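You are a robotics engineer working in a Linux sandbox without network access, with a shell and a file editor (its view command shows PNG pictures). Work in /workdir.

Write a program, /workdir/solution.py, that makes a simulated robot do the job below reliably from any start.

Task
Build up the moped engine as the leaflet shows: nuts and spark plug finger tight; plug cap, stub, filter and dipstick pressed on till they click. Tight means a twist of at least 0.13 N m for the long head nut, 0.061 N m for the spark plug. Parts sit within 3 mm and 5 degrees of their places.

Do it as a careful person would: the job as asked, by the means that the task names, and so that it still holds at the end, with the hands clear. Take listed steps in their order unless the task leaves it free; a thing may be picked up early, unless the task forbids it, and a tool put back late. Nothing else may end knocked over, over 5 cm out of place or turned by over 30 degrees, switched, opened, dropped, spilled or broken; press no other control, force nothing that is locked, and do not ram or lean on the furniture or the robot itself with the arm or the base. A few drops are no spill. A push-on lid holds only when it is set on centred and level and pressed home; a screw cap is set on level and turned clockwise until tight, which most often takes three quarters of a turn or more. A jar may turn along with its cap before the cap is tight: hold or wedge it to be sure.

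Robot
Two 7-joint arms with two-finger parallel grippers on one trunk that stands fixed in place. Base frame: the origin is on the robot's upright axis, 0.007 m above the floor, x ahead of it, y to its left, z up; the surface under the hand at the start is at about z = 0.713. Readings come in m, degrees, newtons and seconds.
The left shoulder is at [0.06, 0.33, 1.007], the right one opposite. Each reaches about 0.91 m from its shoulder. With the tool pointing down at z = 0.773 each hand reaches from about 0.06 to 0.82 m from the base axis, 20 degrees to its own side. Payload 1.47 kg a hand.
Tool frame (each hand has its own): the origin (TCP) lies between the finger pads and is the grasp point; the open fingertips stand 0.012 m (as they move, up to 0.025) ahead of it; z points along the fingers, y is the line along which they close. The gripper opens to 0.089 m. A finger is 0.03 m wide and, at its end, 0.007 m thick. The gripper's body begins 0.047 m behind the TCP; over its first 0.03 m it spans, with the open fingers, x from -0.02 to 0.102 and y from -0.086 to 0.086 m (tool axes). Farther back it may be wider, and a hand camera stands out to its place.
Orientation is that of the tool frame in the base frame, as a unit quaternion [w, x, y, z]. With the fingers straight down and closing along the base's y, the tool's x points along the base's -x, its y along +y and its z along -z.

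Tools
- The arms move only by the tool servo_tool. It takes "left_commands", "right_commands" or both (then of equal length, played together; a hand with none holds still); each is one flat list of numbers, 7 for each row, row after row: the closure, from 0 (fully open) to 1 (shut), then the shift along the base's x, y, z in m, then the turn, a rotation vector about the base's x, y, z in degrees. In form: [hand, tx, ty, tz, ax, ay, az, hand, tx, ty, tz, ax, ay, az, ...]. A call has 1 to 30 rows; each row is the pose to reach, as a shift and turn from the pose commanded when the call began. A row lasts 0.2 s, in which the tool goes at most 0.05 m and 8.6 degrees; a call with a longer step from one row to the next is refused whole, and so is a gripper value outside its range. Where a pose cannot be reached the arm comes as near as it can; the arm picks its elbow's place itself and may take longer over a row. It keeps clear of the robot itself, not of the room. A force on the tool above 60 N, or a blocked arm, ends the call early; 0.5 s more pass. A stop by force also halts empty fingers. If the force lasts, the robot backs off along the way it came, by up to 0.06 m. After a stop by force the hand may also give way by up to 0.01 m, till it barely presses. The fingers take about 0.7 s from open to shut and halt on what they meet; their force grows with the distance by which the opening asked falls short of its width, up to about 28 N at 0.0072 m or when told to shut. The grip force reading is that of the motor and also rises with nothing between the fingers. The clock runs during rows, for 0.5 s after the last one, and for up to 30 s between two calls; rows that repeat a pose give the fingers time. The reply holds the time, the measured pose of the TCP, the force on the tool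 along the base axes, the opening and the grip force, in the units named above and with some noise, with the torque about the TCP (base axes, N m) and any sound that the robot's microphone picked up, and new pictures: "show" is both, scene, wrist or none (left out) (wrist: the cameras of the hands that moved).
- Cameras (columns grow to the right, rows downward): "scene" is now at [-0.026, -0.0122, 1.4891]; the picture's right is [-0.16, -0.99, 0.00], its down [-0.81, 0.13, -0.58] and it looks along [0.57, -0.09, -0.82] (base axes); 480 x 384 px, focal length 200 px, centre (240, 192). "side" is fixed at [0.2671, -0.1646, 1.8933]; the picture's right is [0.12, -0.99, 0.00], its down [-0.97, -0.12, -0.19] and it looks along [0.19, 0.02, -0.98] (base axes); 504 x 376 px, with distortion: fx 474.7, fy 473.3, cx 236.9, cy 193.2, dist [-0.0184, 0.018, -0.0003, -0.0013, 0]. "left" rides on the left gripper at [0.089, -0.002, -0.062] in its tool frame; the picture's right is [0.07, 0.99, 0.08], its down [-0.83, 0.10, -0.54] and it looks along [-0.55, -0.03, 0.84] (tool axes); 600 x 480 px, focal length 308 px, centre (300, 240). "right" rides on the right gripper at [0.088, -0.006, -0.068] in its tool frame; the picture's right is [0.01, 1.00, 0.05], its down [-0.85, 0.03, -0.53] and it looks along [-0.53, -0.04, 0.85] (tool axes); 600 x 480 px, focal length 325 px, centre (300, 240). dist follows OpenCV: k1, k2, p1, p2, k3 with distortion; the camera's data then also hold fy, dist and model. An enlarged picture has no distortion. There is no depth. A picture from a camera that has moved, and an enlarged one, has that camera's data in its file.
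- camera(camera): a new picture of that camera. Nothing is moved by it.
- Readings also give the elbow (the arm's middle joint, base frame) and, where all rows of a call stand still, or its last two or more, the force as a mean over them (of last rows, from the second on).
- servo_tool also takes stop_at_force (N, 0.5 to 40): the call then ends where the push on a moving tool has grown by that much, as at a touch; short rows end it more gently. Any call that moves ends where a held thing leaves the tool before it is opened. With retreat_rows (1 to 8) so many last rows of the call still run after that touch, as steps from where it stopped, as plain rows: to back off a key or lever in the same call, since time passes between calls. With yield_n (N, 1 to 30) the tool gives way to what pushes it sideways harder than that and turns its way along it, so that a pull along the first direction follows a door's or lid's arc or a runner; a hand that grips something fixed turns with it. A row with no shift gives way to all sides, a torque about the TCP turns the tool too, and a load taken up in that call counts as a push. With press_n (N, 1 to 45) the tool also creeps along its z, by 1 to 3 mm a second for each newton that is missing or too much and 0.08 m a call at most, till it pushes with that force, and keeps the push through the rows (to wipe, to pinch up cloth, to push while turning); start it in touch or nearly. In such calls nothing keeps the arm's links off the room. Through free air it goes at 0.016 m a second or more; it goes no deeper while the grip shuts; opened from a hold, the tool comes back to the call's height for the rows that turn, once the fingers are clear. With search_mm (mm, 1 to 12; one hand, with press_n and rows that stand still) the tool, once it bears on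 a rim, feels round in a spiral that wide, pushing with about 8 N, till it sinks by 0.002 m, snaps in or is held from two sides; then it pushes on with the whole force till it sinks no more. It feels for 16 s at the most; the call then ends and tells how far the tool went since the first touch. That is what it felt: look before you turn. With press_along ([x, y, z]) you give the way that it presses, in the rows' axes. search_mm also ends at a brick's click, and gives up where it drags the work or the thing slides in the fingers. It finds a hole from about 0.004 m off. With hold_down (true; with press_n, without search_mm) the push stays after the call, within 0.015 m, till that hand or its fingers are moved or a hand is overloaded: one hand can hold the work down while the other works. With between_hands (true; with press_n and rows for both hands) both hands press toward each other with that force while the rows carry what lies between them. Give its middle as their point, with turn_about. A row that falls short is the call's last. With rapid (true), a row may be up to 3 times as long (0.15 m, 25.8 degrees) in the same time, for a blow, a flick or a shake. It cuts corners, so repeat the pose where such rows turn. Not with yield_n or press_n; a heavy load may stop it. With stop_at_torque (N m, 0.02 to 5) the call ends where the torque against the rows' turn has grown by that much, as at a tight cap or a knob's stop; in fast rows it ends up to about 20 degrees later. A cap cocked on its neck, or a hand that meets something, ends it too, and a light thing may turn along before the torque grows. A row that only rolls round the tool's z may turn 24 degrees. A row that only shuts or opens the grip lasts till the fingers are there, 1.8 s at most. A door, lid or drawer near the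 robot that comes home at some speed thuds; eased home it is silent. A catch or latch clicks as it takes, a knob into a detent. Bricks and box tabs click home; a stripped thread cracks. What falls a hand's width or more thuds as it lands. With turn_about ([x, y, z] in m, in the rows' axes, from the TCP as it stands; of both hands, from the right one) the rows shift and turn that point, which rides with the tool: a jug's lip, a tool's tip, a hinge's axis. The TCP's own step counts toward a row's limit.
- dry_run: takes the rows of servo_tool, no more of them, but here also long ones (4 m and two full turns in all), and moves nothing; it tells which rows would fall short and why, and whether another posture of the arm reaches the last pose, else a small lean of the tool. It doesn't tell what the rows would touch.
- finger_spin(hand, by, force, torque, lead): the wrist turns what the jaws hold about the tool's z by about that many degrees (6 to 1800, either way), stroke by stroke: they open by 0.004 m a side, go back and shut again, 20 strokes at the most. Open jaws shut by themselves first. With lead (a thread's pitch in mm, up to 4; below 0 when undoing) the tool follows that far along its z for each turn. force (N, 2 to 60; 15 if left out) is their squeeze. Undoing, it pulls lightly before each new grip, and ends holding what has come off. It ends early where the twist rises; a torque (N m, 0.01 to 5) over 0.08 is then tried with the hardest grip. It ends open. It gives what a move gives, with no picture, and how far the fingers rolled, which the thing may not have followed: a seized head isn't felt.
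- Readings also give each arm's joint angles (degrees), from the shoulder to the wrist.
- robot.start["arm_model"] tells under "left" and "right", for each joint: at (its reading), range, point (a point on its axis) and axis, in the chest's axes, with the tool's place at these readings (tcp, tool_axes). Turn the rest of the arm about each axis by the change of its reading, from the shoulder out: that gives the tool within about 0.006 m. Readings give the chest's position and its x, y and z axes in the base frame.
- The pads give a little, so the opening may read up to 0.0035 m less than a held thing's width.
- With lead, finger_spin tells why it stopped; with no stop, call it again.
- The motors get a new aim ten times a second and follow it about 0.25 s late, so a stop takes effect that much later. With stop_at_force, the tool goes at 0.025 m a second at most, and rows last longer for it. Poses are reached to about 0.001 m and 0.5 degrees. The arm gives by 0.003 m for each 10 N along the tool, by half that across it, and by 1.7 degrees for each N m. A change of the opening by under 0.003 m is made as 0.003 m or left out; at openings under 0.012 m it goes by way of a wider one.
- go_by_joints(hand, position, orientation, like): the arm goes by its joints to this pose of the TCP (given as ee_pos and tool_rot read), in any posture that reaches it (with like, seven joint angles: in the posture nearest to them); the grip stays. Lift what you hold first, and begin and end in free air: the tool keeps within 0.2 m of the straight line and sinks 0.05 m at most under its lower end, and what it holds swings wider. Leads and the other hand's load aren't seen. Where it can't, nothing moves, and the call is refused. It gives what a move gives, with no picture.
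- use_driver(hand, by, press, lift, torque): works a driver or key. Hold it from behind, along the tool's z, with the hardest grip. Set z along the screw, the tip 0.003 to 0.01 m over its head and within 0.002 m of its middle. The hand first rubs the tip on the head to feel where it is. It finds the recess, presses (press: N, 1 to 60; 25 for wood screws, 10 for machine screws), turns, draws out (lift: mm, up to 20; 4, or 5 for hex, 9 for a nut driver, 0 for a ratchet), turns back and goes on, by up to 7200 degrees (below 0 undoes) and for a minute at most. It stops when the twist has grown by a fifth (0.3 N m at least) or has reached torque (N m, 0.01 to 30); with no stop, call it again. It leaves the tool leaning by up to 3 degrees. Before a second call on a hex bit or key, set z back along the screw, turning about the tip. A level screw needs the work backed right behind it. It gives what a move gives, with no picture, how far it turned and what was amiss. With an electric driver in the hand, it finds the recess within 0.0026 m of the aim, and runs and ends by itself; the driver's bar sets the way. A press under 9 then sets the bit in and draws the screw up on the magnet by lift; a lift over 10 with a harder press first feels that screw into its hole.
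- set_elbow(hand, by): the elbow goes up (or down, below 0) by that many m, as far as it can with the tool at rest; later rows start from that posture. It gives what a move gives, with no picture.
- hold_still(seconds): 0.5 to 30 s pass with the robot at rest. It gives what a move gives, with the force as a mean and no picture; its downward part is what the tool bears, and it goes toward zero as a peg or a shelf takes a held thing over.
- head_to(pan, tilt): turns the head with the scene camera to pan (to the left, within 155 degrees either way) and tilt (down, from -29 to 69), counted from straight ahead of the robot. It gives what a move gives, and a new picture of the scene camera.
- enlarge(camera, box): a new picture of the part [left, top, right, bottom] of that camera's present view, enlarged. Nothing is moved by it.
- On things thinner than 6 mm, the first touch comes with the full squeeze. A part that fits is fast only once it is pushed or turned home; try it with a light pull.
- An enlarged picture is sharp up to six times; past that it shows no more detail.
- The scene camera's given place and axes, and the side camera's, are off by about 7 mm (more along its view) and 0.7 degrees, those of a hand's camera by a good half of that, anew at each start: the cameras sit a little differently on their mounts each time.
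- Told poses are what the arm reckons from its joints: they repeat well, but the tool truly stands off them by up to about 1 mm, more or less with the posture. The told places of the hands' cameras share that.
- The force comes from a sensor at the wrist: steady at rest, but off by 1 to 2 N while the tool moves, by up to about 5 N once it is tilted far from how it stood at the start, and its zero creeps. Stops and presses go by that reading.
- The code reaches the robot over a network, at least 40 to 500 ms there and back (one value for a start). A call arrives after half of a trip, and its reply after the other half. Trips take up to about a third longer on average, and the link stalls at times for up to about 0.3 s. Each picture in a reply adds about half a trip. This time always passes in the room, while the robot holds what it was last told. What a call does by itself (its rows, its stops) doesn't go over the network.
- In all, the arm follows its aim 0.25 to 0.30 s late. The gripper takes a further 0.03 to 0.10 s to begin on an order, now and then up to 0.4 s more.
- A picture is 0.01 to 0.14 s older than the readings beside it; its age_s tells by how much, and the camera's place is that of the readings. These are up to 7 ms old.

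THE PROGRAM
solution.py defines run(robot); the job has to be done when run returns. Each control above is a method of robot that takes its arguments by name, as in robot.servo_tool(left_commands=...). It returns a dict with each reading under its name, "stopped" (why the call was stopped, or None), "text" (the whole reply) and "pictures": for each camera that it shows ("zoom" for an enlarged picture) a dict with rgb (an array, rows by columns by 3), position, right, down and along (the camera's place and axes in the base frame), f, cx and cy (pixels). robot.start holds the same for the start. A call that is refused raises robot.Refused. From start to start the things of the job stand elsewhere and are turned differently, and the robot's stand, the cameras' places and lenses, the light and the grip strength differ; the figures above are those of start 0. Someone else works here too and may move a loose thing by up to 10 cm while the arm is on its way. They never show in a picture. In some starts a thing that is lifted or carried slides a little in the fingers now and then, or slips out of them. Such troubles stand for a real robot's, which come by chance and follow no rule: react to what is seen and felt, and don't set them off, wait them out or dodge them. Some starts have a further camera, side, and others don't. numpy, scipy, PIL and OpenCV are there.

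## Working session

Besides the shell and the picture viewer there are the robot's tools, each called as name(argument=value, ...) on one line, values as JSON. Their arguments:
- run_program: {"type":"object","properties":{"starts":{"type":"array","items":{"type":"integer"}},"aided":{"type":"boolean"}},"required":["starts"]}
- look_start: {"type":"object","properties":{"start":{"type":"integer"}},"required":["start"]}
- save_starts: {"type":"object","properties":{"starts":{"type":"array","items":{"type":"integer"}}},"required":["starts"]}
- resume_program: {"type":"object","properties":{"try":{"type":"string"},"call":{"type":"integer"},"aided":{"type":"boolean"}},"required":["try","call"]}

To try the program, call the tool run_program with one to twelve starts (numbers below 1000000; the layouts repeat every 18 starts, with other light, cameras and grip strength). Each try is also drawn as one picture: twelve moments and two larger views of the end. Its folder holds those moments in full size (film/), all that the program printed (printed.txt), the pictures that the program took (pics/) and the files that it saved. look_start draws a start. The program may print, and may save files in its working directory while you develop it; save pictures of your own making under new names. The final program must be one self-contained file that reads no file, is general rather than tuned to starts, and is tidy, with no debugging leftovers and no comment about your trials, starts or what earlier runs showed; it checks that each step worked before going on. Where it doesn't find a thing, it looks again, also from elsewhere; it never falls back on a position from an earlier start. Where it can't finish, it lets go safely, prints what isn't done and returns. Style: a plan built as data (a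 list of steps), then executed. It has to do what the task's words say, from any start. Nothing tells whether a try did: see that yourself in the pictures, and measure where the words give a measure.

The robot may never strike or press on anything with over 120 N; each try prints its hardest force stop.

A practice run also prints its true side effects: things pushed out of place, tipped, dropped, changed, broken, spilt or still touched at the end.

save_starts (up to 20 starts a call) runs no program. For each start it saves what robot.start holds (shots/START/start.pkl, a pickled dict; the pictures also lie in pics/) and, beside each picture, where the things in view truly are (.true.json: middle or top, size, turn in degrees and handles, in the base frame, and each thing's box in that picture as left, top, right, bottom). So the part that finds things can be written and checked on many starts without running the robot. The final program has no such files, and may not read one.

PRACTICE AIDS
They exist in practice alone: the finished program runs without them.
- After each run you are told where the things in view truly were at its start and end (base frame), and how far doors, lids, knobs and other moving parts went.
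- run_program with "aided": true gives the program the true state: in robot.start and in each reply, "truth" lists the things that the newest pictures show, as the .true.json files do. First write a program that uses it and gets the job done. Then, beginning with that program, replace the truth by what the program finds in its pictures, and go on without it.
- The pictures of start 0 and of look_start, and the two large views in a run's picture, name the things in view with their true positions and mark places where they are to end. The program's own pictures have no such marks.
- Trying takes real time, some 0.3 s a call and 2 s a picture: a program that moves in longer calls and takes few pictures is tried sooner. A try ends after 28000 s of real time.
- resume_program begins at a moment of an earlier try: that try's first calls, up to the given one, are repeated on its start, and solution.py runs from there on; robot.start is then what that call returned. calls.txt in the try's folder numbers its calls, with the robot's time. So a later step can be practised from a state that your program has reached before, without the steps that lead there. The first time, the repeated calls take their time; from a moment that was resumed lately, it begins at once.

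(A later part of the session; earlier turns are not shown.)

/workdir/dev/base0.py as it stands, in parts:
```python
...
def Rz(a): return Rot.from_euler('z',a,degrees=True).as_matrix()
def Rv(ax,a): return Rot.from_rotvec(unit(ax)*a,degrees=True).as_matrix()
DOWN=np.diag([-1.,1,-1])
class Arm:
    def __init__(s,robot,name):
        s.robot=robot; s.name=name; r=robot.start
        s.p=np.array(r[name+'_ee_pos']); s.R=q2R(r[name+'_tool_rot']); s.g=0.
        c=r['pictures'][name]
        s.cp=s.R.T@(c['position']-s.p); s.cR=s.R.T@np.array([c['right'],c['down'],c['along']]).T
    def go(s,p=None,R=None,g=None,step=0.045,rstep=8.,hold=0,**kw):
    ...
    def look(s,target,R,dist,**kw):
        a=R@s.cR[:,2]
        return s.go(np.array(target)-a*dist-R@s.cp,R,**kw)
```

View /workdir/runs/003_start0/film.png

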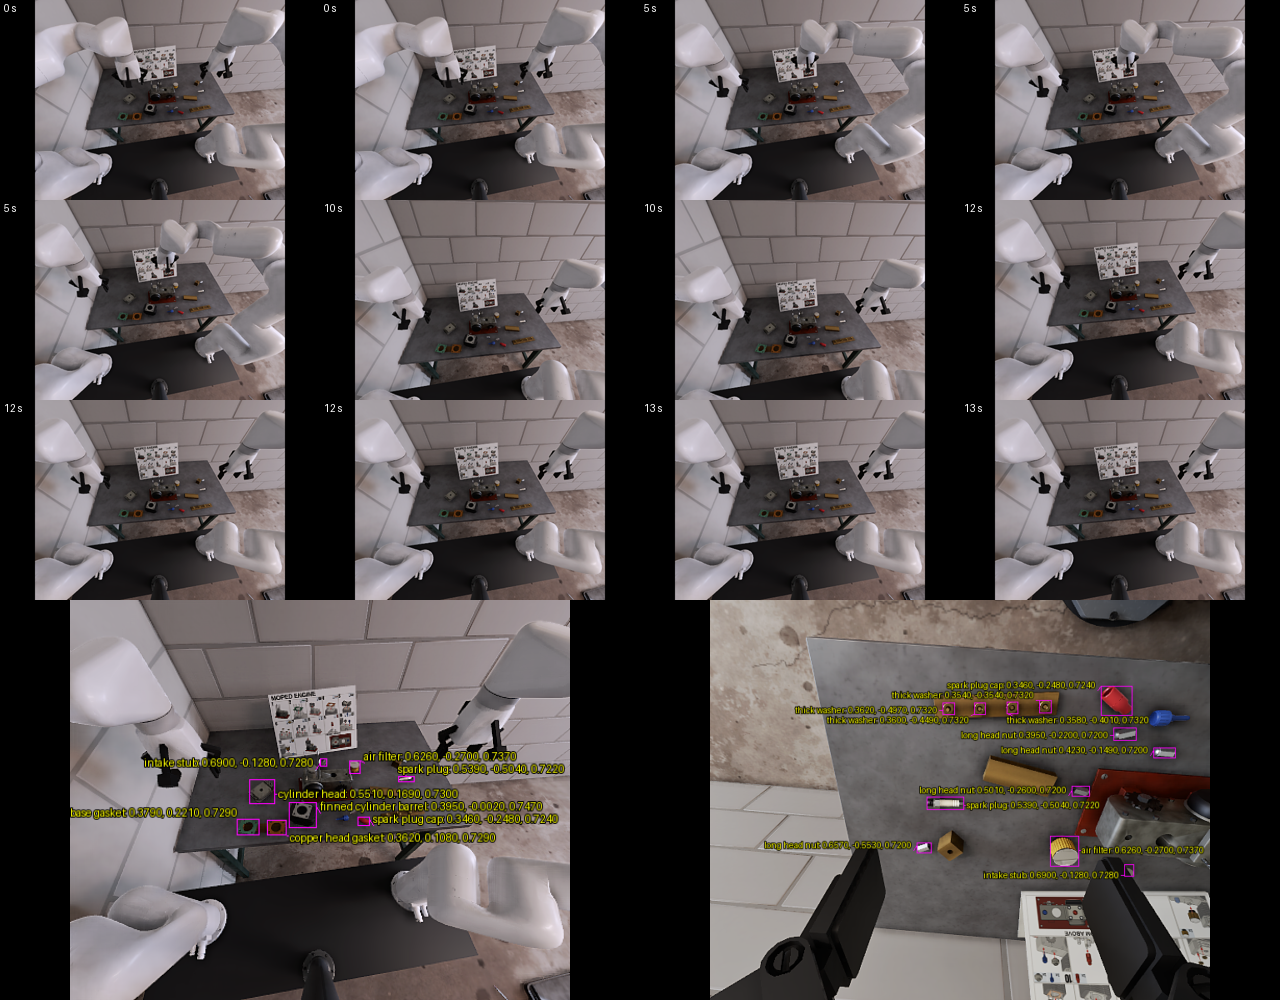

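```bash
cd /workdir; python3 -c "
from PIL import Image
p='runs/003_start0/pics/'
W=Image.new('RGB',(1440,1250))
W.paste(Image.open(p+'003_zoom.png').rotate(180).resize((1080,864),Image.LANCZOS),(0,0))
for i,f in enumerate(['006_zoom','008_zoom','009_zoom']): W.paste(Image.open(p+f+'.png'),(480*i,866))
W.save('tmp/a.png')
"
```

```text
(no output)
```

View /workdir/tmp/a.png

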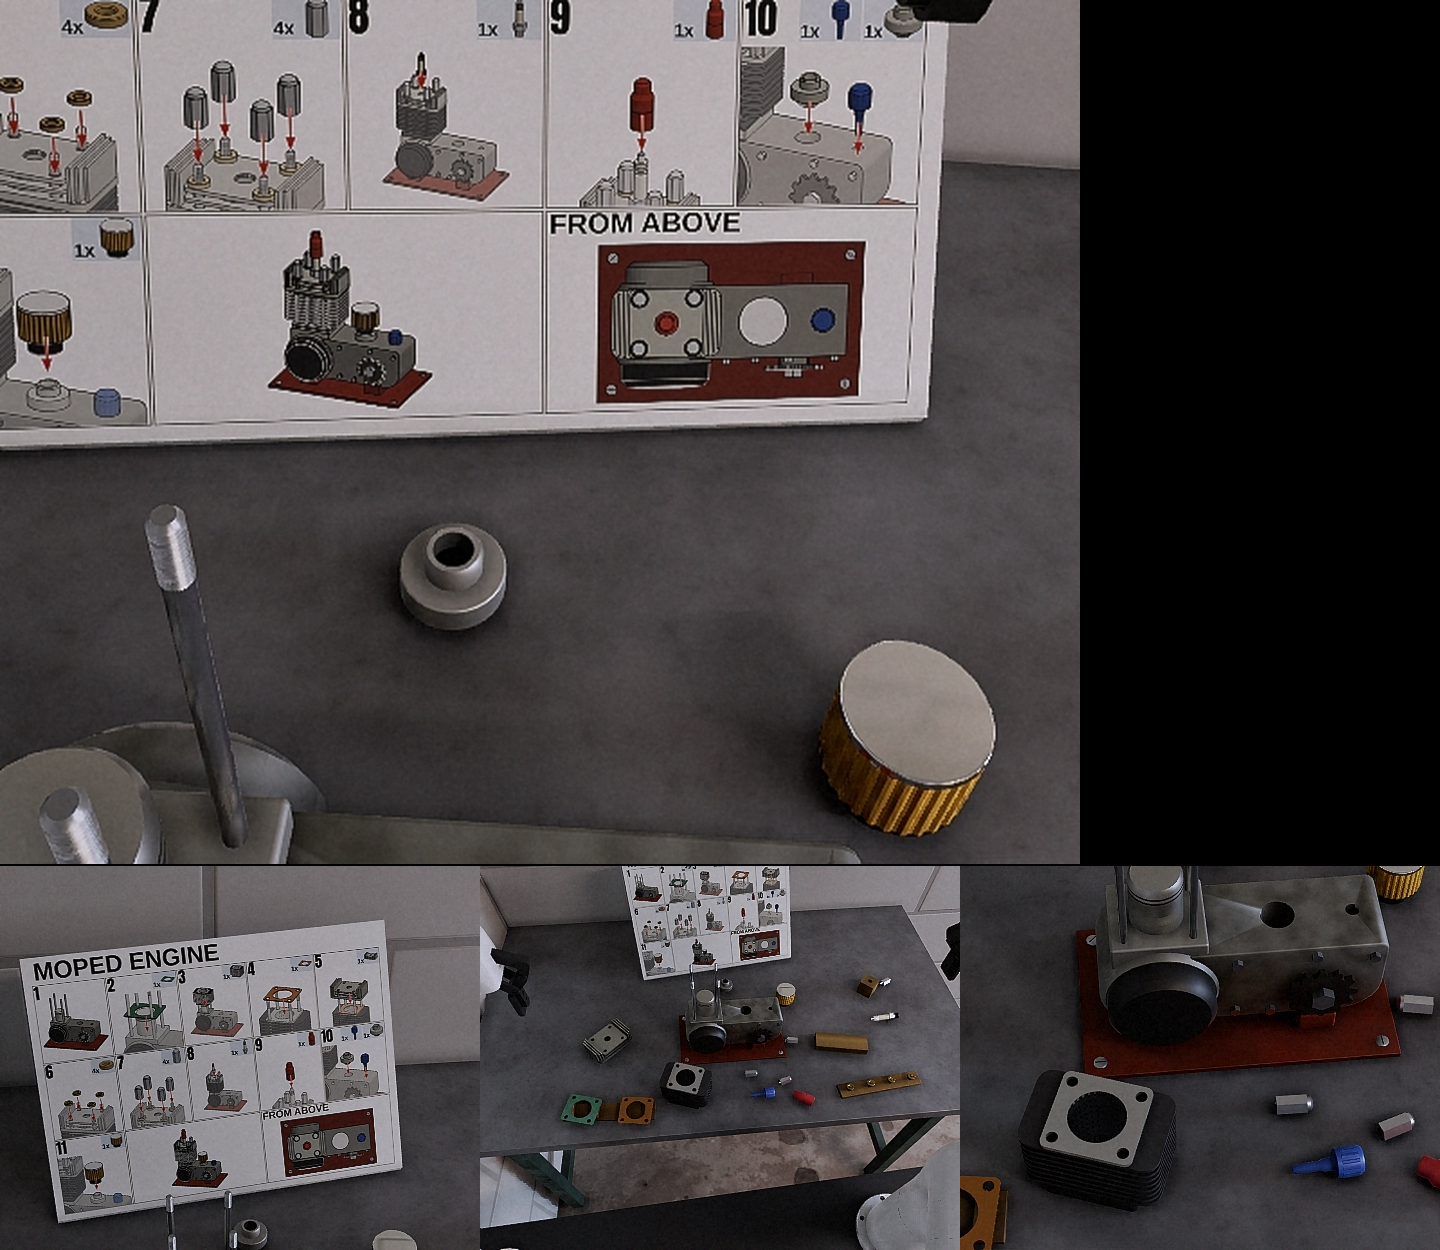

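```bash
cd /workdir; cat > dev/truth.py <<'E'
import json,glob,pickle,numpy as np
def truth(s):
    out={}
    for f in glob.glob(f'/workdir/shots/{s}/pics/*.true.json'):
        for t in json.load(open(f))['things']:
            out[(t['name'],tuple(t.get('centre',t.get('top',[]))))]=t
    return [out[k] for k in sorted(out)]
if __name__=='__main__':
    import collections
    by=collections.defaultdict(list)
    for s in range(18):
        for t in truth(s): by[t['name']].append((s,t))
    for n,l in by.items():
        print(n,len(l))
        if n in('thick washer','long head nut'):
            print('  ',collections.Counter((tuple(t['size']),t['tilt']) for s,t in l))
            c=np.array([t['centre'] for s,t in l]); print(c.min(0),c.max(0))
            continue
        print('  ',collections.Counter((tuple(t['size']),t['tilt']) for s,t in l))
        print('  ',' '.join(f"{s}:({t['centre'][0]:.2f},{t['centre'][1]:.2f},{t['yaw']:.0f})" for s,t in l))
    for s in range(18):
        d=pickle.load(open(f'/workdir/shots/{s}/start.pkl','rb'))
        print(s,d['left_ee_pos'],d['left_joint angles'],d['right_ee_pos'],d['right_joint angles'],[t['foot_top_z'][0] for t in truth(s) if t['name']=='cylinder head'],[d['pictures'][c]['f'] for c in('scene','left','right')])
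E
python3 dev/truth.py; python3 -c "
from PIL import Image
W=Image.new('RGB',(400*4,320*3))
for i in range(12):
    im=Image.open(f'shots/{i+1}/pics/000_scene.png').resize((400,320))
    W.paste(im,((i%4)*400,(i//4)*320))
W.save(f'tmp/a.png')
"
```

```text
air filter 18
   Counter({((0.045, 0.045, 0.047), 0): 6, ((0.041, 0.041, 0.043), 0): 3, ((0.046, 0.046, 0.048), 0): 2, ((0.042, 0.042, 0.043), 0): 2, ((0.044, 0.044, 0.046), 0): 2, ((0.042, 0.042, 0.044), 0): 2, ((0.046, 0.046, 0.049), 0): 1})
   0:(0.63,-0.27,147) 1:(0.58,-0.10,18) 2:(0.64,0.09,-55) 3:(0.57,0.08,-65) 4:(0.70,0.11,-93) 5:(0.60,0.04,58) 6:(0.67,-0.23,-112) 7:(0.58,-0.53,-124) 8:(0.60,-0.07,-120) 9:(0.66,-0.26,157) 10:(0.48,-0.03,-37) 11:(0.65,-0.04,-31) 12:(0.59,-0.18,-21) 13:(0.53,-0.45,-2) 14:(0.45,-0.42,-77) 15:(0.66,-0.10,-117) 16:(0.62,-0.00,-136) 17:(0.56,-0.24,-13)
base gasket 18
   Counter({((0.069, 0.059, 0.002), 0): 3, ((0.064, 0.055, 0.001), 0): 3, ((0.071, 0.06, 0.002), 0): 2, ((0.07, 0.059, 0.002), 0): 2, ((0.064, 0.054, 0.001), 0): 1, ((0.07, 0.06, 0.002), 0): 1, ((0.068, 0.058, 0.001), 0): 1, ((0.065, 0.055, 0.001), 0): 1, ((0.066, 0.056, 0.001), 0): 1, ((0.069, 0.058, 0.002), 0): 1, ((0.063, 0.054, 0.001), 0): 1, ((0.072, 0.061, 0.002), 0): 1})
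   0:(0.38,0.22,72) 1:(0.31,0.08,108) 2:(0.35,0.35,95) 3:(0.29,0.46,93) 4:(0.45,-0.05,82) 5:(0.33,0.40,-88) 6:(0.41,0.31,-71) 7:(0.47,0.23,-87) 8:(0.41,0.36,-96) 9:(0.49,-0.32,100) 10:(0.44,0.17,-48) 11:(0.32,0.26,-76) 12:(0.37,0.36,-79) 13:(0.37,0.22,50) 14:(0.44,0.16,63) 15:(0.36,0.23,102) 16:(0.40,-0.26,-107) 17:(0.30,0.16,97)
copper head gasket 18
   Counter({((0.065, 0.059, 0.002), 0): 3, ((0.06, 0.055, 0.001), 0): 3, ((0.067, 0.06, 0.002), 0): 2, ((0.066, 0.059, 0.002), 0): 2, ((0.06, 0.054, 0.001), 0): 1, ((0.066, 0.06, 0.002), 0): 1, ((0.064, 0.058, 0.001), 0): 1, ((0.061, 0.055, 0.001), 0): 1, ((0.062, 0.056, 0.001), 0): 1, ((0.065, 0.058, 0.002), 0): 1, ((0.059, 0.054, 0.001), 0): 1, ((0.068, 0.061, 0.002), 0): 1})
   0:(0.36,0.11,-100) 1:(0.31,0.19,70) 2:(0.32,0.26,69) 3:(0.31,0.35,-78) 4:(0.45,-0.16,-81) 5:(0.35,0.30,-76) 6:(0.39,0.42,114) 7:(0.47,0.12,-87) 8:(0.41,0.25,87) 9:(0.47,-0.22,-80) 10:(0.42,0.27,-90) 11:(0.34,0.16,-76) 12:(0.39,0.25,-79) 13:(0.36,0.12,79) 14:(0.47,0.25,80) 15:(0.37,0.14,-89) 16:(0.38,-0.37,72) 17:(0.32,0.06,-82)
cylinder head 18
   Counter({((0.099, 0.063, 0.033), 0): 2, ((0.097, 0.061, 0.032), 0): 2, ((0.089, 0.056, 0.03), 0): 2, ((0.09, 0.057, 0.03), 0): 2, ((0.098, 0.062, 0.033), 0): 2, ((0.098, 0.061, 0.033), 0): 1, ((0.095, 0.06, 0.032), 0): 1, ((0.09, 0.056, 0.03), 0): 1, ((0.091, 0.057, 0.031), 0): 1, ((0.092, 0.058, 0.031), 0): 1, ((0.096, 0.06, 0.032), 0): 1, ((0.097, 0.061, 0.033), 0): 1, ((0.101, 0.063, 0.034), 0): 1})
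   0:(0.55,0.17,130) 1:(0.51,0.29,152) 2:(0.53,0.34,13) 3:(0.55,0.49,-174) 4:(0.65,0.43,-110) 5:(0.55,0.46,-18) 6:(0.55,0.33,-109) 7:(0.70,0.20,-115) 8:(0.69,0.41,-91) 9:(0.72,0.37,-146) 10:(0.67,0.28,6) 11:(0.63,0.40,56) 12:(0.60,0.25,-86) 13:(0.56,0.30,-51) 14:(0.55,0.34,-7) 15:(0.61,0.27,134) 16:(0.60,0.30,-138) 17:(0.45,0.32,67)
finned cylinder barrel 18
   Counter({((0.1, 0.063, 0.069), 0): 2, ((0.097, 0.061, 0.067), 0): 2, ((0.09, 0.056, 0.062), 0): 2, ((0.091, 0.057, 0.062), 0): 2, ((0.098, 0.062, 0.068), 0): 1, ((0.099, 0.062, 0.068), 0): 1, ((0.098, 0.061, 0.068), 0): 1, ((0.096, 0.06, 0.066), 0): 1, ((0.092, 0.057, 0.063), 0): 1, ((0.093, 0.058, 0.064), 0): 1, ((0.097, 0.06, 0.067), 0): 1, ((0.098, 0.061, 0.067), 0): 1, ((0.089, 0.056, 0.061), 0): 1, ((0.101, 0.063, 0.07), 0): 1})
   0:(0.40,-0.00,68) 1:(0.43,0.15,-53) 2:(0.32,0.10,178) 3:(0.44,0.49,66) 4:(0.46,0.06,-119) 5:(0.53,0.30,117) 6:(0.36,0.17,145) 7:(0.69,0.03,-176) 8:(0.52,0.33,93) 9:(0.47,0.03,-175) 10:(0.70,0.46,-159) 11:(0.44,0.23,5) 12:(0.33,0.01,173) 13:(0.68,0.01,-70) 14:(0.38,0.43,-21) 15:(0.49,0.14,137) 16:(0.36,0.02,54) 17:(0.44,-0.26,-90)
intake stub 18
   Counter({((0.034, 0.034, 0.027), 0): 4, ((0.036, 0.036, 0.029), 0): 3, ((0.037, 0.037, 0.03), 0): 3, ((0.038, 0.038, 0.03), 0): 2, ((0.037, 0.037, 0.029), 0): 2, ((0.034, 0.034, 0.028), 0): 1, ((0.035, 0.035, 0.028), 0): 1, ((0.033, 0.033, 0.027), 0): 1, ((0.038, 0.038, 0.031), 0): 1})
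   0:(0.69,-0.13,-50) 1:(0.24,-0.04,101) 2:(0.61,-0.26,-129) 3:(0.63,-0.07,24) 4:(0.67,-0.14,70) 5:(0.56,-0.33,-89) 6:(0.34,0.06,-118) 7:(0.43,-0.53,-79) 8:(0.34,0.05,53) 9:(0.45,-0.05,-164) 10:(0.77,-0.09,-79) 11:(0.57,-0.41,88) 12:(0.37,-0.07,-76) 13:(0.61,-0.41,-46) 14:(0.61,-0.09,-172) 15:(0.56,-0.52,51) 16:(0.46,-0.53,83) 17:(0.61,-0.52,-103)
long head nut 72
   Counter({((0.013, 0.015, 0.027), 90): 28, ((0.012, 0.014, 0.025), 90): 24, ((0.014, 0.016, 0.028), 90): 12, ((0.013, 0.015, 0.026), 90): 4, ((0.013, 0.014, 0.026), 90): 4})
[ 0.282 -0.553  0.718] [0.777 0.246 0.735]
spark plug 18
   Counter({((0.022, 0.019, 0.067), 95): 4, ((0.02, 0.018, 0.062), 95): 4, ((0.023, 0.02, 0.069), 95): 2, ((0.022, 0.019, 0.068), 95): 2, ((0.022, 0.02, 0.068), 95): 1, ((0.022, 0.019, 0.066), 95): 1, ((0.021, 0.018, 0.063), 95): 1, ((0.021, 0.018, 0.064), 95): 1, ((0.02, 0.018, 0.061), 95): 1, ((0.023, 0.02, 0.07), 0): 1})
   0:(0.54,-0.50,178) 1:(0.57,-0.01,72) 2:(0.24,-0.11,-16) 3:(0.26,-0.04,-126) 4:(0.46,-0.33,135) 5:(0.37,0.06,-144) 6:(0.65,0.12,84) 7:(0.64,-0.28,-51) 8:(0.34,0.19,35) 9:(0.44,-0.13,-11) 10:(0.74,-0.18,88) 11:(0.42,-0.21,-120) 12:(0.40,-0.42,-166) 13:(0.70,-0.10,-67) 14:(0.74,-0.41,104) 15:(0.26,-0.46,46) 16:(0.63,-0.28,-166) 17:(0.54,0.20,-136)
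spark plug cap 18
   Counter({((0.021, 0.021, 0.045), 90): 6, ((0.019, 0.019, 0.041), 90): 3, ((0.019, 0.019, 0.042), 90): 3, ((0.021, 0.021, 0.046), 90): 2, ((0.02, 0.02, 0.044), 90): 1, ((0.02, 0.02, 0.042), 90): 1, ((0.021, 0.021, 0.044), 90): 1, ((0.022, 0.022, 0.046), 90): 1})
   0:(0.35,-0.25,56) 1:(0.55,0.09,-102) 2:(0.59,-0.07,-176) 3:(0.52,-0.01,-153) 4:(0.59,-0.32,-174) 5:(0.46,-0.31,-8) 6:(0.57,-0.35,99) 7:(0.48,-0.00,43) 8:(0.65,0.03,-31) 9:(0.72,-0.36,16) 10:(0.53,-0.29,141) 11:(0.41,-0.10,-125) 12:(0.60,-0.03,-112) 13:(0.43,-0.03,131) 14:(0.56,-0.37,-83) 15:(0.59,-0.25,-98) 16:(0.65,-0.11,109) 17:(0.50,-0.29,79)
thick washer 72
   Counter({((0.016, 0.016, 0.004), 0): 44, ((0.015, 0.015, 0.004), 0): 24, ((0.014, 0.014, 0.004), 0): 4})
[ 0.271 -0.497  0.729] [0.587 0.368 0.747]
0 [0.3846, 0.0707, 1.0805] [37.0, -12.2, 1.4, 111.2, 0.4, 81.2, -141.8] [0.362, -0.3569, 1.0986] [72.7, -58.3, -41.2, 122.2, -35.4, 105.2, -142.5] [0.713] [199.9, 308.4, 324.6]
1 [0.3678, 0.1344, 1.087] [67.7, -25.5, -27.4, 118.6, -11.4, 84.4, -136.2] [0.4654, -0.19, 1.0579] [95.8, -27.0, -62.4, 111.5, -24.0, 82.6, -140.5] [0.715] [215.0, 326.3, 329.1]
2 [0.362, 0.149, 1.0891] [66.3, -28.0, -26.7, 120.1, -12.2, 85.4, -136.6] [0.3642, -0.1432, 1.1612] [61.3, -22.6, -21.8, 105.1, -8.2, 95.9, -139.9] [0.724] [187.7, 356.1, 347.7]
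3 [0.347, 0.3062, 1.1073] [-44.9, -45.1, 29.8, 124.6, 20.7, 95.9, 159.3] [0.3853, -0.0696, 1.0771] [35.7, -12.1, 2.7, 111.7, 0.5, 80.4, -141.8] [0.714] [196.2, 373.7, 364.8]
4 [0.3328, 0.207, 1.1267] [51.9, -35.4, -17.8, 120.2, -10.3, 93.9, -143.4] [0.3579, -0.1578, 1.1004] [61.3, -28.4, -23.1, 119.2, -10.7, 87.3, -138.7] [0.719] [229.0, 319.5, 305.4]
5 [0.4737, 0.4454, 1.054] [-65.7, -14.1, 44.5, 112.8, 10.2, 77.6, 155.8] [0.3863, -0.0632, 1.1139] [37.0, -10.5, 2.1, 104.1, 0.3, 86.3, -141.1] [0.717] [203.7, 363.3, 318.1]
6 [0.4163, 0.2023, 1.0892] [93.5, -39.0, -51.3, 114.3, -29.4, 92.3, -131.8] [0.3778, -0.104, 1.1091] [53.1, -17.2, -14.5, 110.6, -4.3, 86.1, -140.5] [0.714] [207.4, 357.8, 315.7]
7 [0.3854, 0.0708, 1.1458] [44.4, -10.3, -5.1, 98.5, -0.8, 91.6, -140.6] [0.3014, -0.25, 1.1702] [65.8, -44.9, -23.7, 115.0, -17.1, 106.8, -136.5] [0.729] [226.6, 323.9, 357.6]
8 [0.3997, 0.2332, 1.0853] [49.3, -27.5, -25.5, 120.8, -11.5, 84.5, -152.3] [0.4573, -0.0668, 1.1685] [27.2, 3.6, 6.7, 79.4, -0.4, 97.2, -146.2] [0.723] [185.0, 311.5, 358.8]
9 [0.369, 0.1331, 1.0754] [52.4, -22.8, -16.0, 120.5, -6.2, 81.6, -141.3] [0.3855, -0.2558, 1.1217] [83.4, -44.8, -42.5, 114.8, -28.9, 100.1, -135.1] [0.725] [241.3, 340.9, 360.8]
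10 [0.417, 0.2009, 1.0554] [29.8, -19.8, -8.3, 122.1, -2.8, 77.3, -157.4] [0.4041, -0.2254, 1.0532] [64.5, -30.8, -37.0, 124.8, -18.2, 81.1, -145.5] [0.719] [189.7, 353.4, 373.5]
11 [0.3782, 0.1024, 1.1291] [50.6, -16.0, -12.3, 106.4, -3.4, 89.3, -141.2] [0.3547, -0.1651, 1.1458] [60.9, -27.6, -22.1, 111.2, -10.1, 94.5, -139.7] [0.719] [215.6, 312.3, 304.8]
12 [0.3718, 0.1222, 1.0821] [52.1, -20.9, -14.9, 118.0, -5.4, 82.2, -141.2] [0.4033, -0.2278, 1.0907] [89.1, -43.4, -47.9, 117.1, -30.7, 94.5, -132.3] [0.716] [217.0, 318.3, 335.7]
13 [0.3814, 0.0925, 1.0617] [48.5, -15.7, -10.3, 117.4, -3.0, 78.2, -140.9] [0.3595, -0.1556, 1.0994] [61.3, -28.0, -23.1, 119.2, -10.6, 86.9, -138.8] [0.718] [218.1, 325.7, 323.8]
14 [0.4561, 0.0815, 1.0471] [24.9, -2.4, 7.0, 106.5, 0.5, 75.8, -147.9] [0.3701, -0.3393, 1.1222] [74.8, -53.5, -40.6, 117.1, -33.0, 105.8, -142.3] [0.711] [222.1, 298.7, 339.9]
15 [0.3746, 0.1144, 1.068] [49.3, -19.5, -12.4, 119.5, -4.2, 79.6, -141.7] [0.4008, -0.3127, 1.0603] [77.4, -51.1, -48.0, 124.3, -35.5, 94.3, -140.6] [0.713] [181.4, 333.6, 326.4]
16 [0.3686, 0.1318, 1.126] [52.2, -21.2, -15.1, 111.0, -5.4, 89.6, -141.9] [0.4171, -0.2012, 1.0616] [91.1, -38.4, -52.0, 119.0, -29.4, 87.4, -132.4] [0.729] [218.0, 318.8, 314.7]
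17 [0.3656, 0.1392, 1.1409] [54.9, -22.2, -17.3, 109.0, -6.4, 92.2, -141.3] [0.3573, -0.1613, 1.1679] [66.7, -26.4, -25.6, 105.8, -11.2, 98.2, -138.2] [0.722] [248.4, 373.6, 358.2]
```

View /workdir/tmp/a.png

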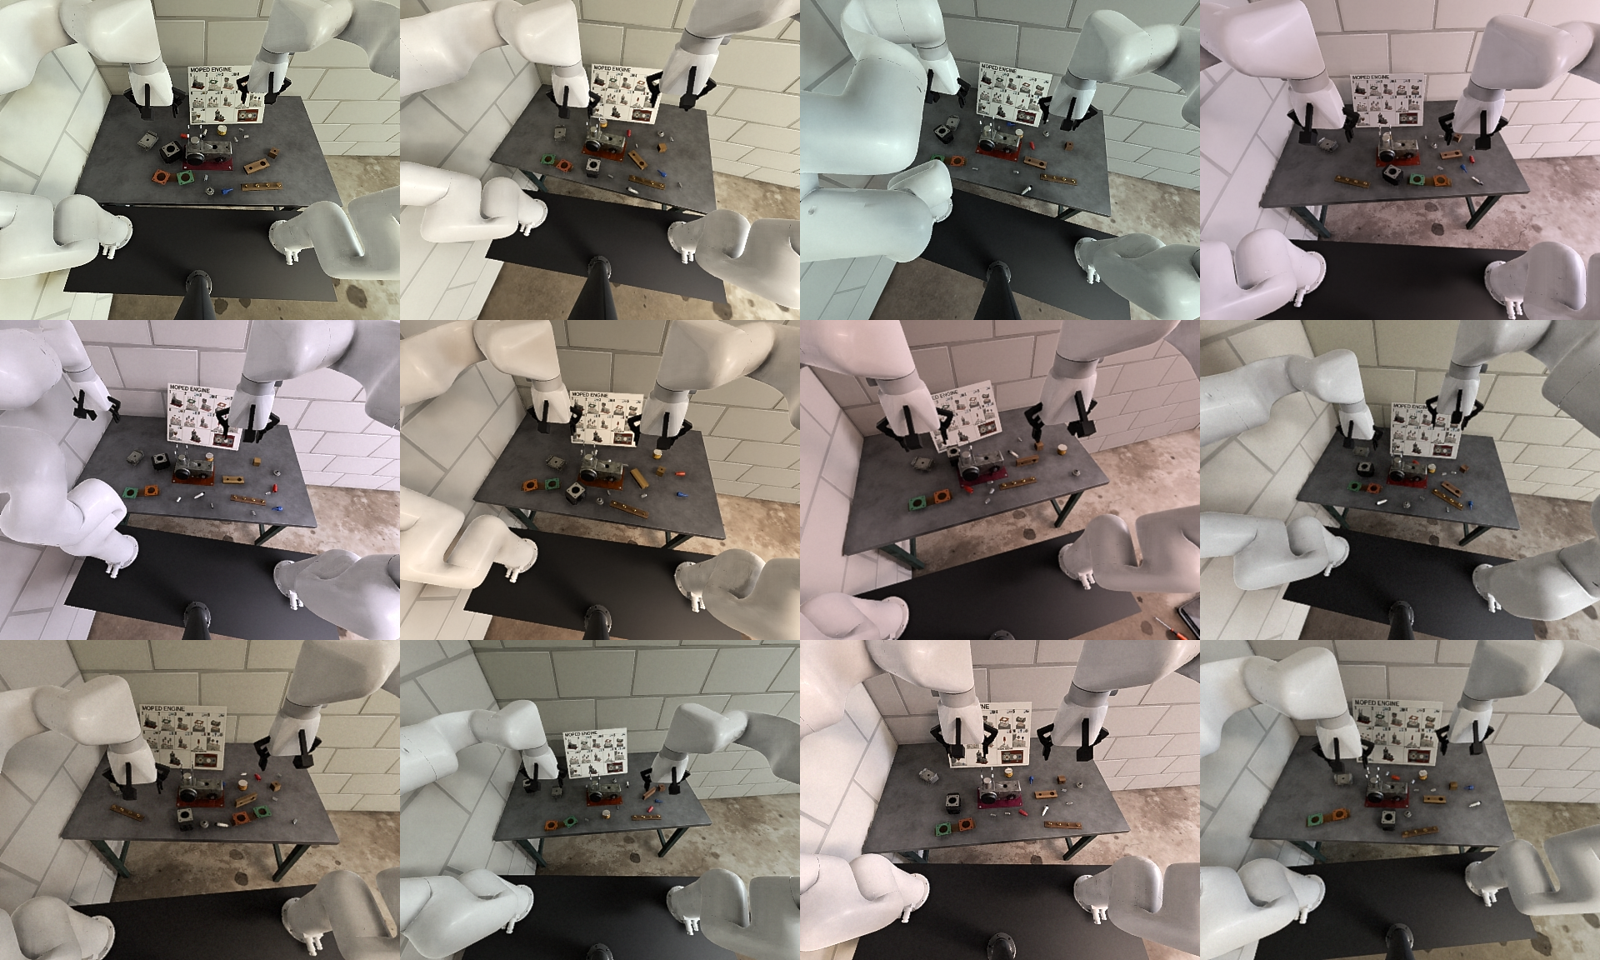

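save_starts(starts=[18,19,20,21,35,36,53,1800,1801,1817])

```text
shots/18: start.pkl, pics/000_scene.true.json, pics/000_right.true.json, pics/000_left.true.json, pics/000_side.true.json
shots/19: start.pkl, pics/000_scene.true.json, pics/000_right.true.json, pics/000_left.true.json, pics/000_side.true.json
shots/20: start.pkl, pics/000_scene.true.json, pics/000_right.true.json, pics/000_left.true.json, pics/000_side.true.json
shots/21: start.pkl, pics/000_scene.true.json, pics/000_right.true.json, pics/000_left.true.json, pics/000_side.true.json
shots/35: start.pkl, pics/000_scene.true.json, pics/000_right.true.json, pics/000_left.true.json, pics/000_side.true.json
shots/36: start.pkl, pics/000_scene.true.json, pics/000_right.true.json, pics/000_left.true.json, pics/000_side.true.json
shots/53: start.pkl, pics/000_scene.true.json, pics/000_right.true.json, pics/000_left.true.json, pics/000_side.true.json
shots/1800: start.pkl, pics/000_scene.true.json, pics/000_right.true.json, pics/000_left.true.json, pics/000_side.true.json
shots/1801: start.pkl, pics/000_scene.true.json, pics/000_right.true.json, pics/000_left.true.json, pics/000_side.true.json
shots/1817: start.pkl, pics/000_scene.true.json, pics/000_right.true.json, pics/000_left.true.json, pics/000_side.true.json
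```

```bash
cd /workdir; cat > tmp/r.py <<'E'
import sys; sys.path.insert(0,'dev')
from truth import *
import cv2
for s in (0,18,36,1800,1,19,1801,17,35,53,1817):
    d=pickle.load(open(f'/workdir/shots/{s}/start.pkl','rb'))
    print(s,[(t['centre'],t['size'][2],t['yaw'],t['tilt']) for t in truth(s) if t['name'] in('finned cylinder barrel','spark plug')],d['left_ee_pos'],list(d['pictures']))
W=np.zeros((5*250,4*400,3),np.uint8)
for s in range(18):
    d=pickle.load(open(f'/workdir/shots/{s}/start.pkl','rb')); c=d['pictures']['scene']
    z=[t['foot_top_z'][0] for t in truth(s) if t['name']=='cylinder head'][0]
    X,Y=np.meshgrid(1.1-np.arange(250)*0.004,0.8-np.arange(400)*0.004,indexing='ij')
    P=np.stack([X,Y,X*0+z],-1)-c['position']
    u=c['cx']+c['f']*(P@c['right'])/(P@c['along']); v=c['cy']+c['f']*(P@c['down'])/(P@c['along'])
    im=cv2.remap(c['rgb'],u.astype('f4'),v.astype('f4'),cv2.INTER_LINEAR)
    for y in(0.6,0.5,0): im[::4,int((0.8-y)/0.004)]=(255,255,0)
    for x in(0.3,0.55,0.8): im[int((1.1-x)/0.004),::4]=(255,255,0)
    cv2.putText(im,str(s),(360,20),0,0.6,(255,0,0),2)
    W[s//4*250:s//4*250+250,s%4*400:s%4*400+400]=im
cv2.imwrite('tmp/a.png',W[...,::-1])
E
python3 tmp/r.py
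```

```text
0 [([0.395, -0.002, 0.747], 0.069, 68.0, 0), ([0.539, -0.504, 0.722], 0.069, 178.0, 95)] [0.3846, 0.0707, 1.0805] ['scene', 'right', 'left', 'side']
18 [([0.395, -0.002, 0.747], 0.069, 68.0, 0), ([0.539, -0.504, 0.722], 0.069, 178.0, 95)] [0.4625, 0.0179, 1.1004] ['scene', 'right', 'left', 'side']
36 [([0.395, -0.002, 0.747], 0.069, 68.0, 0), ([0.539, -0.506, 0.722], 0.069, 178.0, 95)] [0.3914, -0.0003, 1.1248] ['scene', 'right', 'left', 'side']
1800 [([0.395, -0.002, 0.747], 0.069, 68.0, 0), ([0.539, -0.504, 0.722], 0.069, 178.0, 95)] [0.3176, 0.0381, 1.1414] ['scene', 'right', 'left', 'side']
1 [([0.43, 0.151, 0.749], 0.069, -53.0, 0), ([0.575, -0.01, 0.724], 0.069, 72.0, 95)] [0.3678, 0.1344, 1.087] ['scene', 'right', 'left', 'side']
19 [([0.43, 0.151, 0.749], 0.069, -53.0, 0), ([0.575, -0.01, 0.724], 0.069, 72.0, 95)] [0.3613, 0.1498, 1.1085] ['scene', 'right', 'left', 'side']
1801 [([0.43, 0.151, 0.749], 0.069, -53.0, 0), ([0.574, -0.009, 0.724], 0.069, 72.0, 95)] [0.3635, 0.1462, 1.1585] ['scene', 'right', 'left', 'side']
17 [([0.441, -0.262, 0.757], 0.07, -90.0, 0), ([0.54, 0.198, 0.763], 0.07, -136.0, 0)] [0.3656, 0.1392, 1.1409] ['scene', 'right', 'left', 'side']
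35 [([0.441, -0.262, 0.757], 0.07, -90.0, 0), ([0.54, 0.198, 0.763], 0.07, -136.0, 0)] [0.3791, 0.097, 1.0656] ['scene', 'right', 'left', 'side']
53 [([0.441, -0.262, 0.757], 0.07, -90.0, 0), ([0.54, 0.198, 0.763], 0.07, -136.0, 0)] [0.3794, 0.0961, 1.0832] ['scene', 'right', 'left', 'side']
1817 [([0.441, -0.262, 0.757], 0.07, -90.0, 0), ([0.54, 0.198, 0.763], 0.07, -136.0, 0)] [0.3824, 0.0831, 1.0732] ['scene', 'right', 'left', 'side']
```

View /workdir/tmp/a.png

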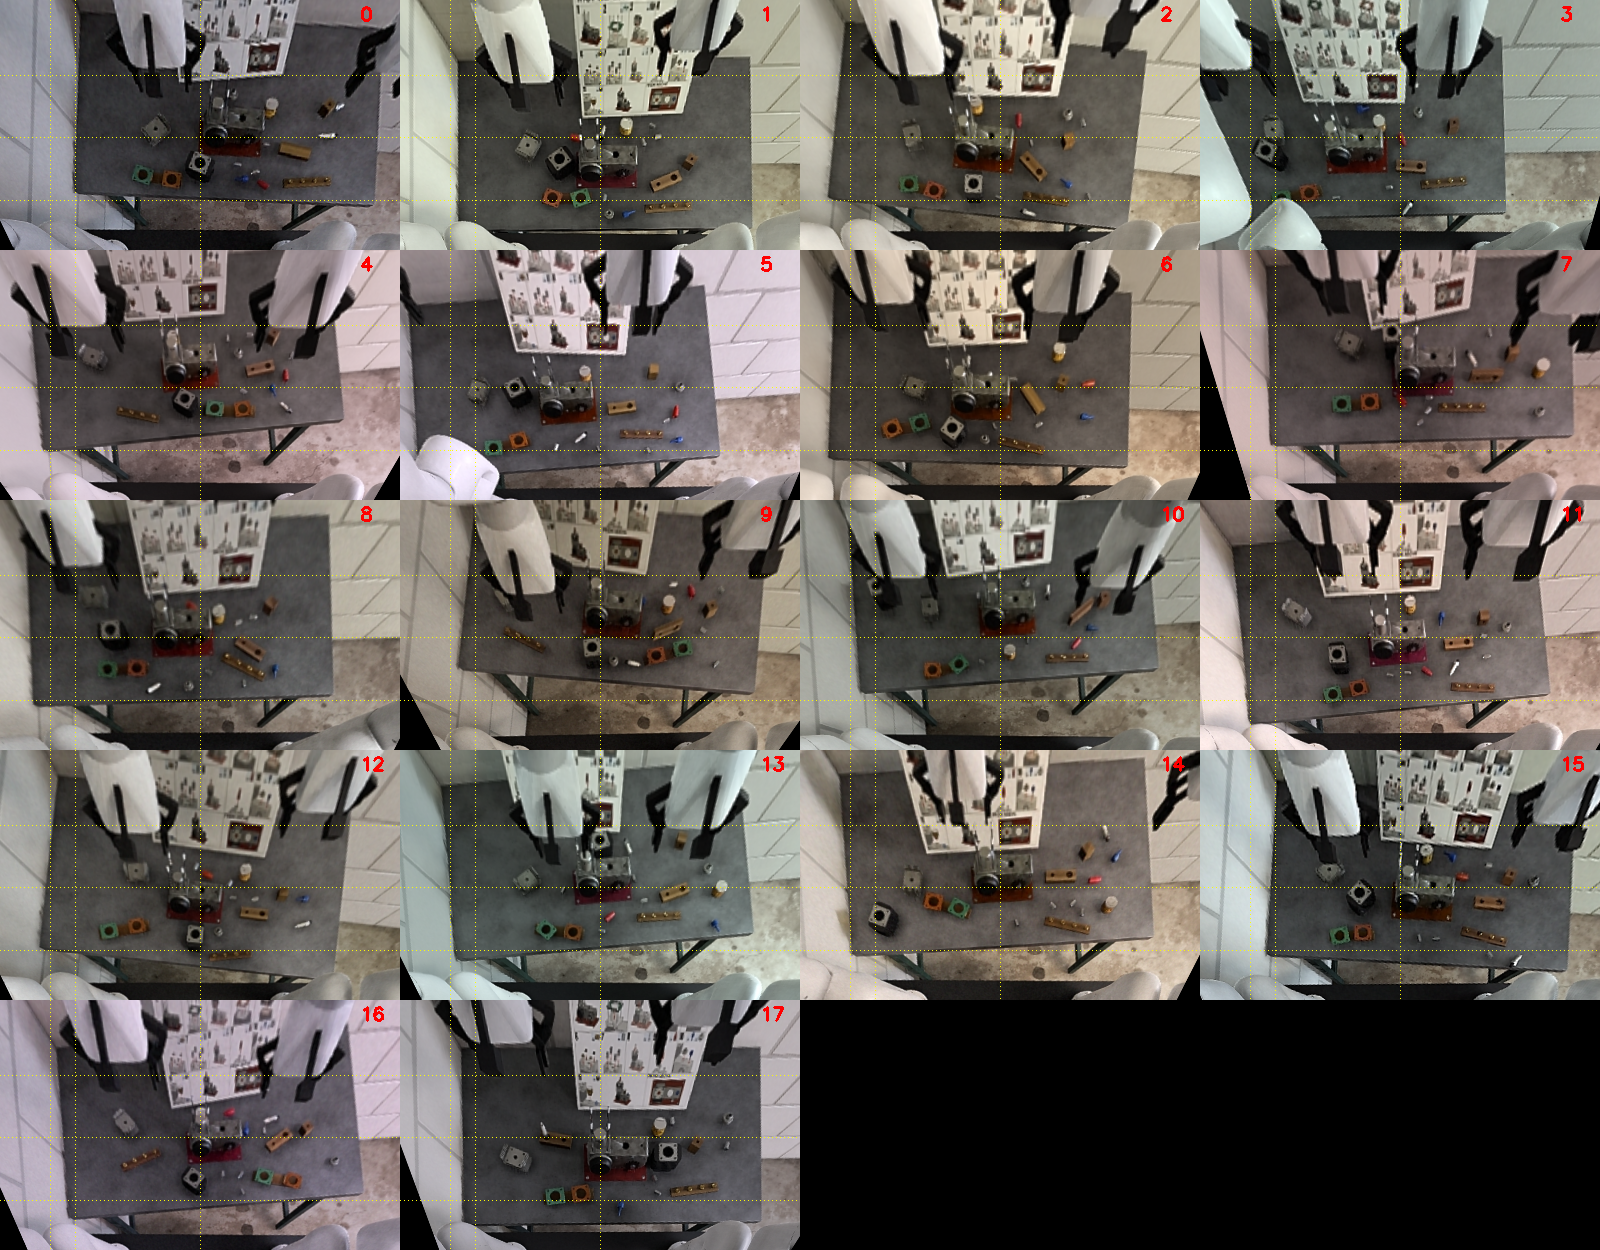

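```bash
cd /workdir; cat >> dev/base0.py <<'E'
LOG=[]
def proj(c,P):
    d=np.asarray(P)-c['position']; z=d@c['along']
    return np.stack([c['cx']+c['f']*(d@c['right'])/z,c['cy']+c['f']*(d@c['down'])/z],-1)
def snap(a,tag,P=None,rad=None):
    robot=a.robot
    if P is None:
        r=robot.camera(camera=a.name); c=r['pictures'][a.name]
    else:
        c0=robot.start['pictures'][a.name]; Rc=a.R@a.cR
        c=dict(c0,position=a.p+a.R@a.cp,right=Rc[:,0],down=Rc[:,1],along=Rc[:,2])
        u,v=proj(c,P); h=max(40,rad*c['f']/((np.array(P)-c['position'])@c['along'])); w=h*1.25
        u=np.clip(u,w,600-w); v=np.clip(v,h,480-h)
        r=robot.enlarge(camera=a.name,box=[float(x) for x in (u-w,v-h,u+w,v+h)]); c=r['pictures']['zoom']
    if len(LOG)<1 or tag=='eng0': print(r['text'],r.keys(),{k:v for k,v in c.items() if k!='rgb'})
    LOG.append(dict(c,tag=tag,hand=a.name,p=a.r[a.name+'_ee_pos'],q=a.r[a.name+'_tool_rot'],j=a.r[a.name+'_joint angles'],gap=a.r[a.name+'_finger_gap']))
    return c
def dump(): pickle.dump(LOG,open('log.pkl','wb'))
E
cat dev/base0.py > solution.py; cat >> solution.py <<'E'
import time
def run(robot):
    t0=time.time()
    L=Arm(robot,'left'); R=Arm(robot,'right')
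    T={}
    for t in robot.start['truth']: T.setdefault(t['name'],[]).append(np.array(t['centre']))
    z0=0.719
    L.go([0.5,0.33,1.08],DOWN)
    R.go([0.52,-0.1,1.03],DOWN,hold=2)
    for k in range(6):
        R.go(R=Rz(-55*k)@DOWN,hold=2,rstep=8); snap(R,'cal')
    for p,ax,an,yaw in [([0.45,-0.1,1.05],[0,1,0],-20,-180),([0.55,-0.2,1.03],[1,0,0],20,-180),([0.55,-0.05,1.08],[1,0,0],-20,-90),([0.55,-0.1,1.05],[0,1,0],-20,0)]:
        R.go(p,Rv(ax,an)@Rz(yaw)@DOWN,hold=2); snap(R,'cal')
    E=np.array([0.6,0.09,z0+0.12])
    for i,yaw in enumerate((0,-60,-120,-200,-270)):
        R.look(E,Rz(yaw)@DOWN,0.28,hold=2); snap(R,'eng%d'%i,E,0.11); snap(R,'case%d'%i,E+[0,-0.09,-0.05],0.09)
    R.go(R=Rz(-140)@DOWN)
    for yaw in (-140,-20):
      for n in ('finned cylinder barrel','base gasket','copper head gasket','spark plug','dip','spark plug cap','long head nut','intake stub','air filter'):
        P=T[n][0] if n!='dip' else np.array([0.52,-0.275,0.73])
        if n=='air filter' and yaw==-140: continue
        R.look(P,Rz(yaw)@DOWN,0.39,hold=2); snap(R,n,P,0.06 if 'barrel' in n else 0.04)
    R.go([0.4,-0.35,1.05])
    for yaw in (0,90):
        for n in ('cylinder head','thick washer'):
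            P=T[n][0]
            L.look(P,Rz(yaw)@DOWN,0.39 if yaw else 0.3,hold=2); snap(L,n,P,0.05 if 'head' in n else 0.02)
    dump(); print(time.time()-t0)
E
```

```text
(no output)
```

run_program(starts=[4], aided=true)

```text
start 4: the program ran to its end; ended at 109 s after 81 calls; force stops 0; side effects: none; picture: runs/005_start4/film.png
truly, at the start (base frame, m): base gasket middle [0.452, -0.048, 0.735], turned 82.0 degrees; finned cylinder barrel middle [0.459, 0.064, 0.75], turned -119.0 degrees; copper head gasket middle [0.451, -0.157, 0.735], turned -81.0 degrees; cylinder head middle [0.648, 0.426, 0.734], turned -110.0 degrees; thick washer middle [0.445, 0.317, 0.736], turned 94.0 degrees; thick washer middle [0.436, 0.275, 0.736], turned 98.0 degrees; thick washer middle [0.427, 0.233, 0.736], turned -94.0 degrees; thick washer middle [0.419, 0.189, 0.736], turned 63.0 degrees; long head nut middle [0.728, -0.097, 0.725], turned -142.0 degrees; long head nut middle [0.525, -0.163, 0.725], turned -88.0 degrees; long head nut middle [0.667, -0.348, 0.725], turned 21.0 degrees; long head nut middle [0.745, -0.185, 0.725], turned -55.0 degrees; spark plug middle [0.461, -0.326, 0.727], turned 135.0 degrees; spark plug cap middle [0.586, -0.323, 0.729], turned -174.0 degrees; intake stub middle [0.666, -0.138, 0.733], turned 70.0 degrees; air filter middle [0.705, 0.111, 0.741], turned -93.0 degrees
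truly, at the end (base frame, m): base gasket middle [0.452, -0.048, 0.735], turned 82.0 degrees; finned cylinder barrel middle [0.459, 0.064, 0.75], turned -119.0 degrees; copper head gasket middle [0.451, -0.157, 0.735], turned -81.0 degrees; cylinder head middle [0.648, 0.426, 0.734], turned -110.0 degrees; thick washer middle [0.445, 0.317, 0.736], turned 94.0 degrees; thick washer middle [0.436, 0.275, 0.736], turned 98.0 degrees; thick washer middle [0.427, 0.233, 0.736], turned -94.0 degrees; thick washer middle [0.419, 0.189, 0.736], turned 63.0 degrees; long head nut middle [0.728, -0.097, 0.725], turned -142.0 degrees; long head nut middle [0.525, -0.163, 0.725], turned -88.0 degrees; long head nut middle [0.667, -0.348, 0.725], turned 21.0 degrees; long head nut middle [0.745, -0.185, 0.725], turned -55.0 degrees; spark plug middle [0.461, -0.326, 0.727], turned 135.0 degrees; spark plug cap middle [0.586, -0.323, 0.729], turned -174.0 degrees; intake stub middle [0.666, -0.138, 0.733], turned 70.0 degrees; air filter middle [0.705, 0.111, 0.741], turned -93.0 degrees
.44] [129.6, -34.7, -86.8, 102.7, -32.1, 78.5, 34.4]
right err [ -93.4 -133.1   -1.2] [  0.57   4.99 104.27] [143.0, -56.7, -77.8, 93.2, -54.3, 102.5, -81.7]
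right err [ -93.  -132.7   -1.7] [  0.45   4.94 104.05] [165.1, -53.6, -85.0, 84.7, -51.9, 101.0, -70.0]
right err [ -92.8 -132.9   -1.4] [  0.53   5.11 104.16] [139.7, -56.9, -73.3, 104.6, -51.9, 99.5, -72.9]
right err [ -93.  -132.6   -1.3] [  0.53   5.11 104.16] [120.8, -63.1, -64.9, 114.1, -53.5, 103.5, -80.0]
right err [ -93.4 -133.3   -1.8] [  0.57   4.99 104.16] [100.1, -73.0, -60.8, 117.2, -60.4, 110.7, -98.2]
right err [ -93.  -132.5   -1.8] [  0.53   5.11 104.27] [114.4, -67.8, -67.8, 105.2, -61.8, 108.2, -96.8]
right err [ -93.  -132.8   -1.8] [  0.53   5.11 104.16] [120.2, -66.2, -74.7, 90.0, -66.2, 108.3, -107.9]
right err [-120.7 -175.8   -0.9] [  0.45   4.94 104.16] [176.6, -66.1, -94.8, 30.9, -74.7, 112.1, -115.6]
right err [-121.  -175.7   -1.2] [  0.42   4.65 104.28] [147.3, -63.5, -83.6, 70.6, -66.8, 108.1, -102.0]
right err [-121.2 -175.9   -1.8] [ -4.15  -2.22 104.03] [147.1, -75.1, -45.2, 135.4, -49.4, 109.5, -149.6]
right err [-121.3 -175.5   -1.3] [ -4.15  -2.22 104.03] [132.1, -91.4, -33.2, 148.2, -42.1, 119.6, -152.9]
right err [-121.1 -175.7   -1.1] [ -4.15  -2.22 104.03] [121.1, -106.5, -21.0, 150.8, -33.3, 135.0, -160.5]
right err [-125.6 -101.3    3.6] [ -4.15  -2.22 104.19] [109.8, -115.9, -14.6, 147.1, -32.1, 148.0, -175.3]
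right err [-125.5 -100.4    3.4] [ -4.36  -1.91 104.27] [125.8, -113.9, -20.7, 142.8, -43.7, 148.7, -167.8]
right err [-157.6  -77.4    5.3] [ -4.36  -1.91 104.27] [126.4, -115.8, -20.0, 138.2, -50.8, 153.8, -175.4]
right err [-182.4 -115.9    5.5] [ -4.36  -1.91 104.27] [161.8, -112.6, -28.2, 121.3, -87.0, 154.7, -175.5]
right err [-182.4 -116.5    5.2] [ -4.51  -2.02 104.27] [148.3, -109.1, -30.8, 130.4, -67.4, 147.9, -166.4]
right err [-182.4 -115.8    5.7] [ -4.52  -2.02 104.18] [173.1, -85.6, -53.9, 100.3, -82.2, 125.9, -168.3]
right err [-172.1  -86.5    3.3] [ -4.49  -1.89 104.19] [115.3, -109.0, -9.7, 132.8, -31.4, 156.2, -174.4]
left err [-0.2 -0.1 -0.2] [0.11 0.   0.  ] [103.8, -32.0, -103.0, 112.7, -35.1, 64.1, -164.3]
STOP stopped in row 7 (left hand): the arm was blocked (forearm on something outside); the commanded pose is now the measured one
left err [0.3 0.3 0.3] [0.24 0.41 0.  ] [43.9, 43.3, -63.3, 74.3, 37.7, 84.5, -105.8]
left err [-0.4  1.1 -0.4] [0.32 0.32 0.  ] [118.1, 30.1, -108.9, 120.3, 29.5, 73.1, -93.0]
63.369495153427124
```

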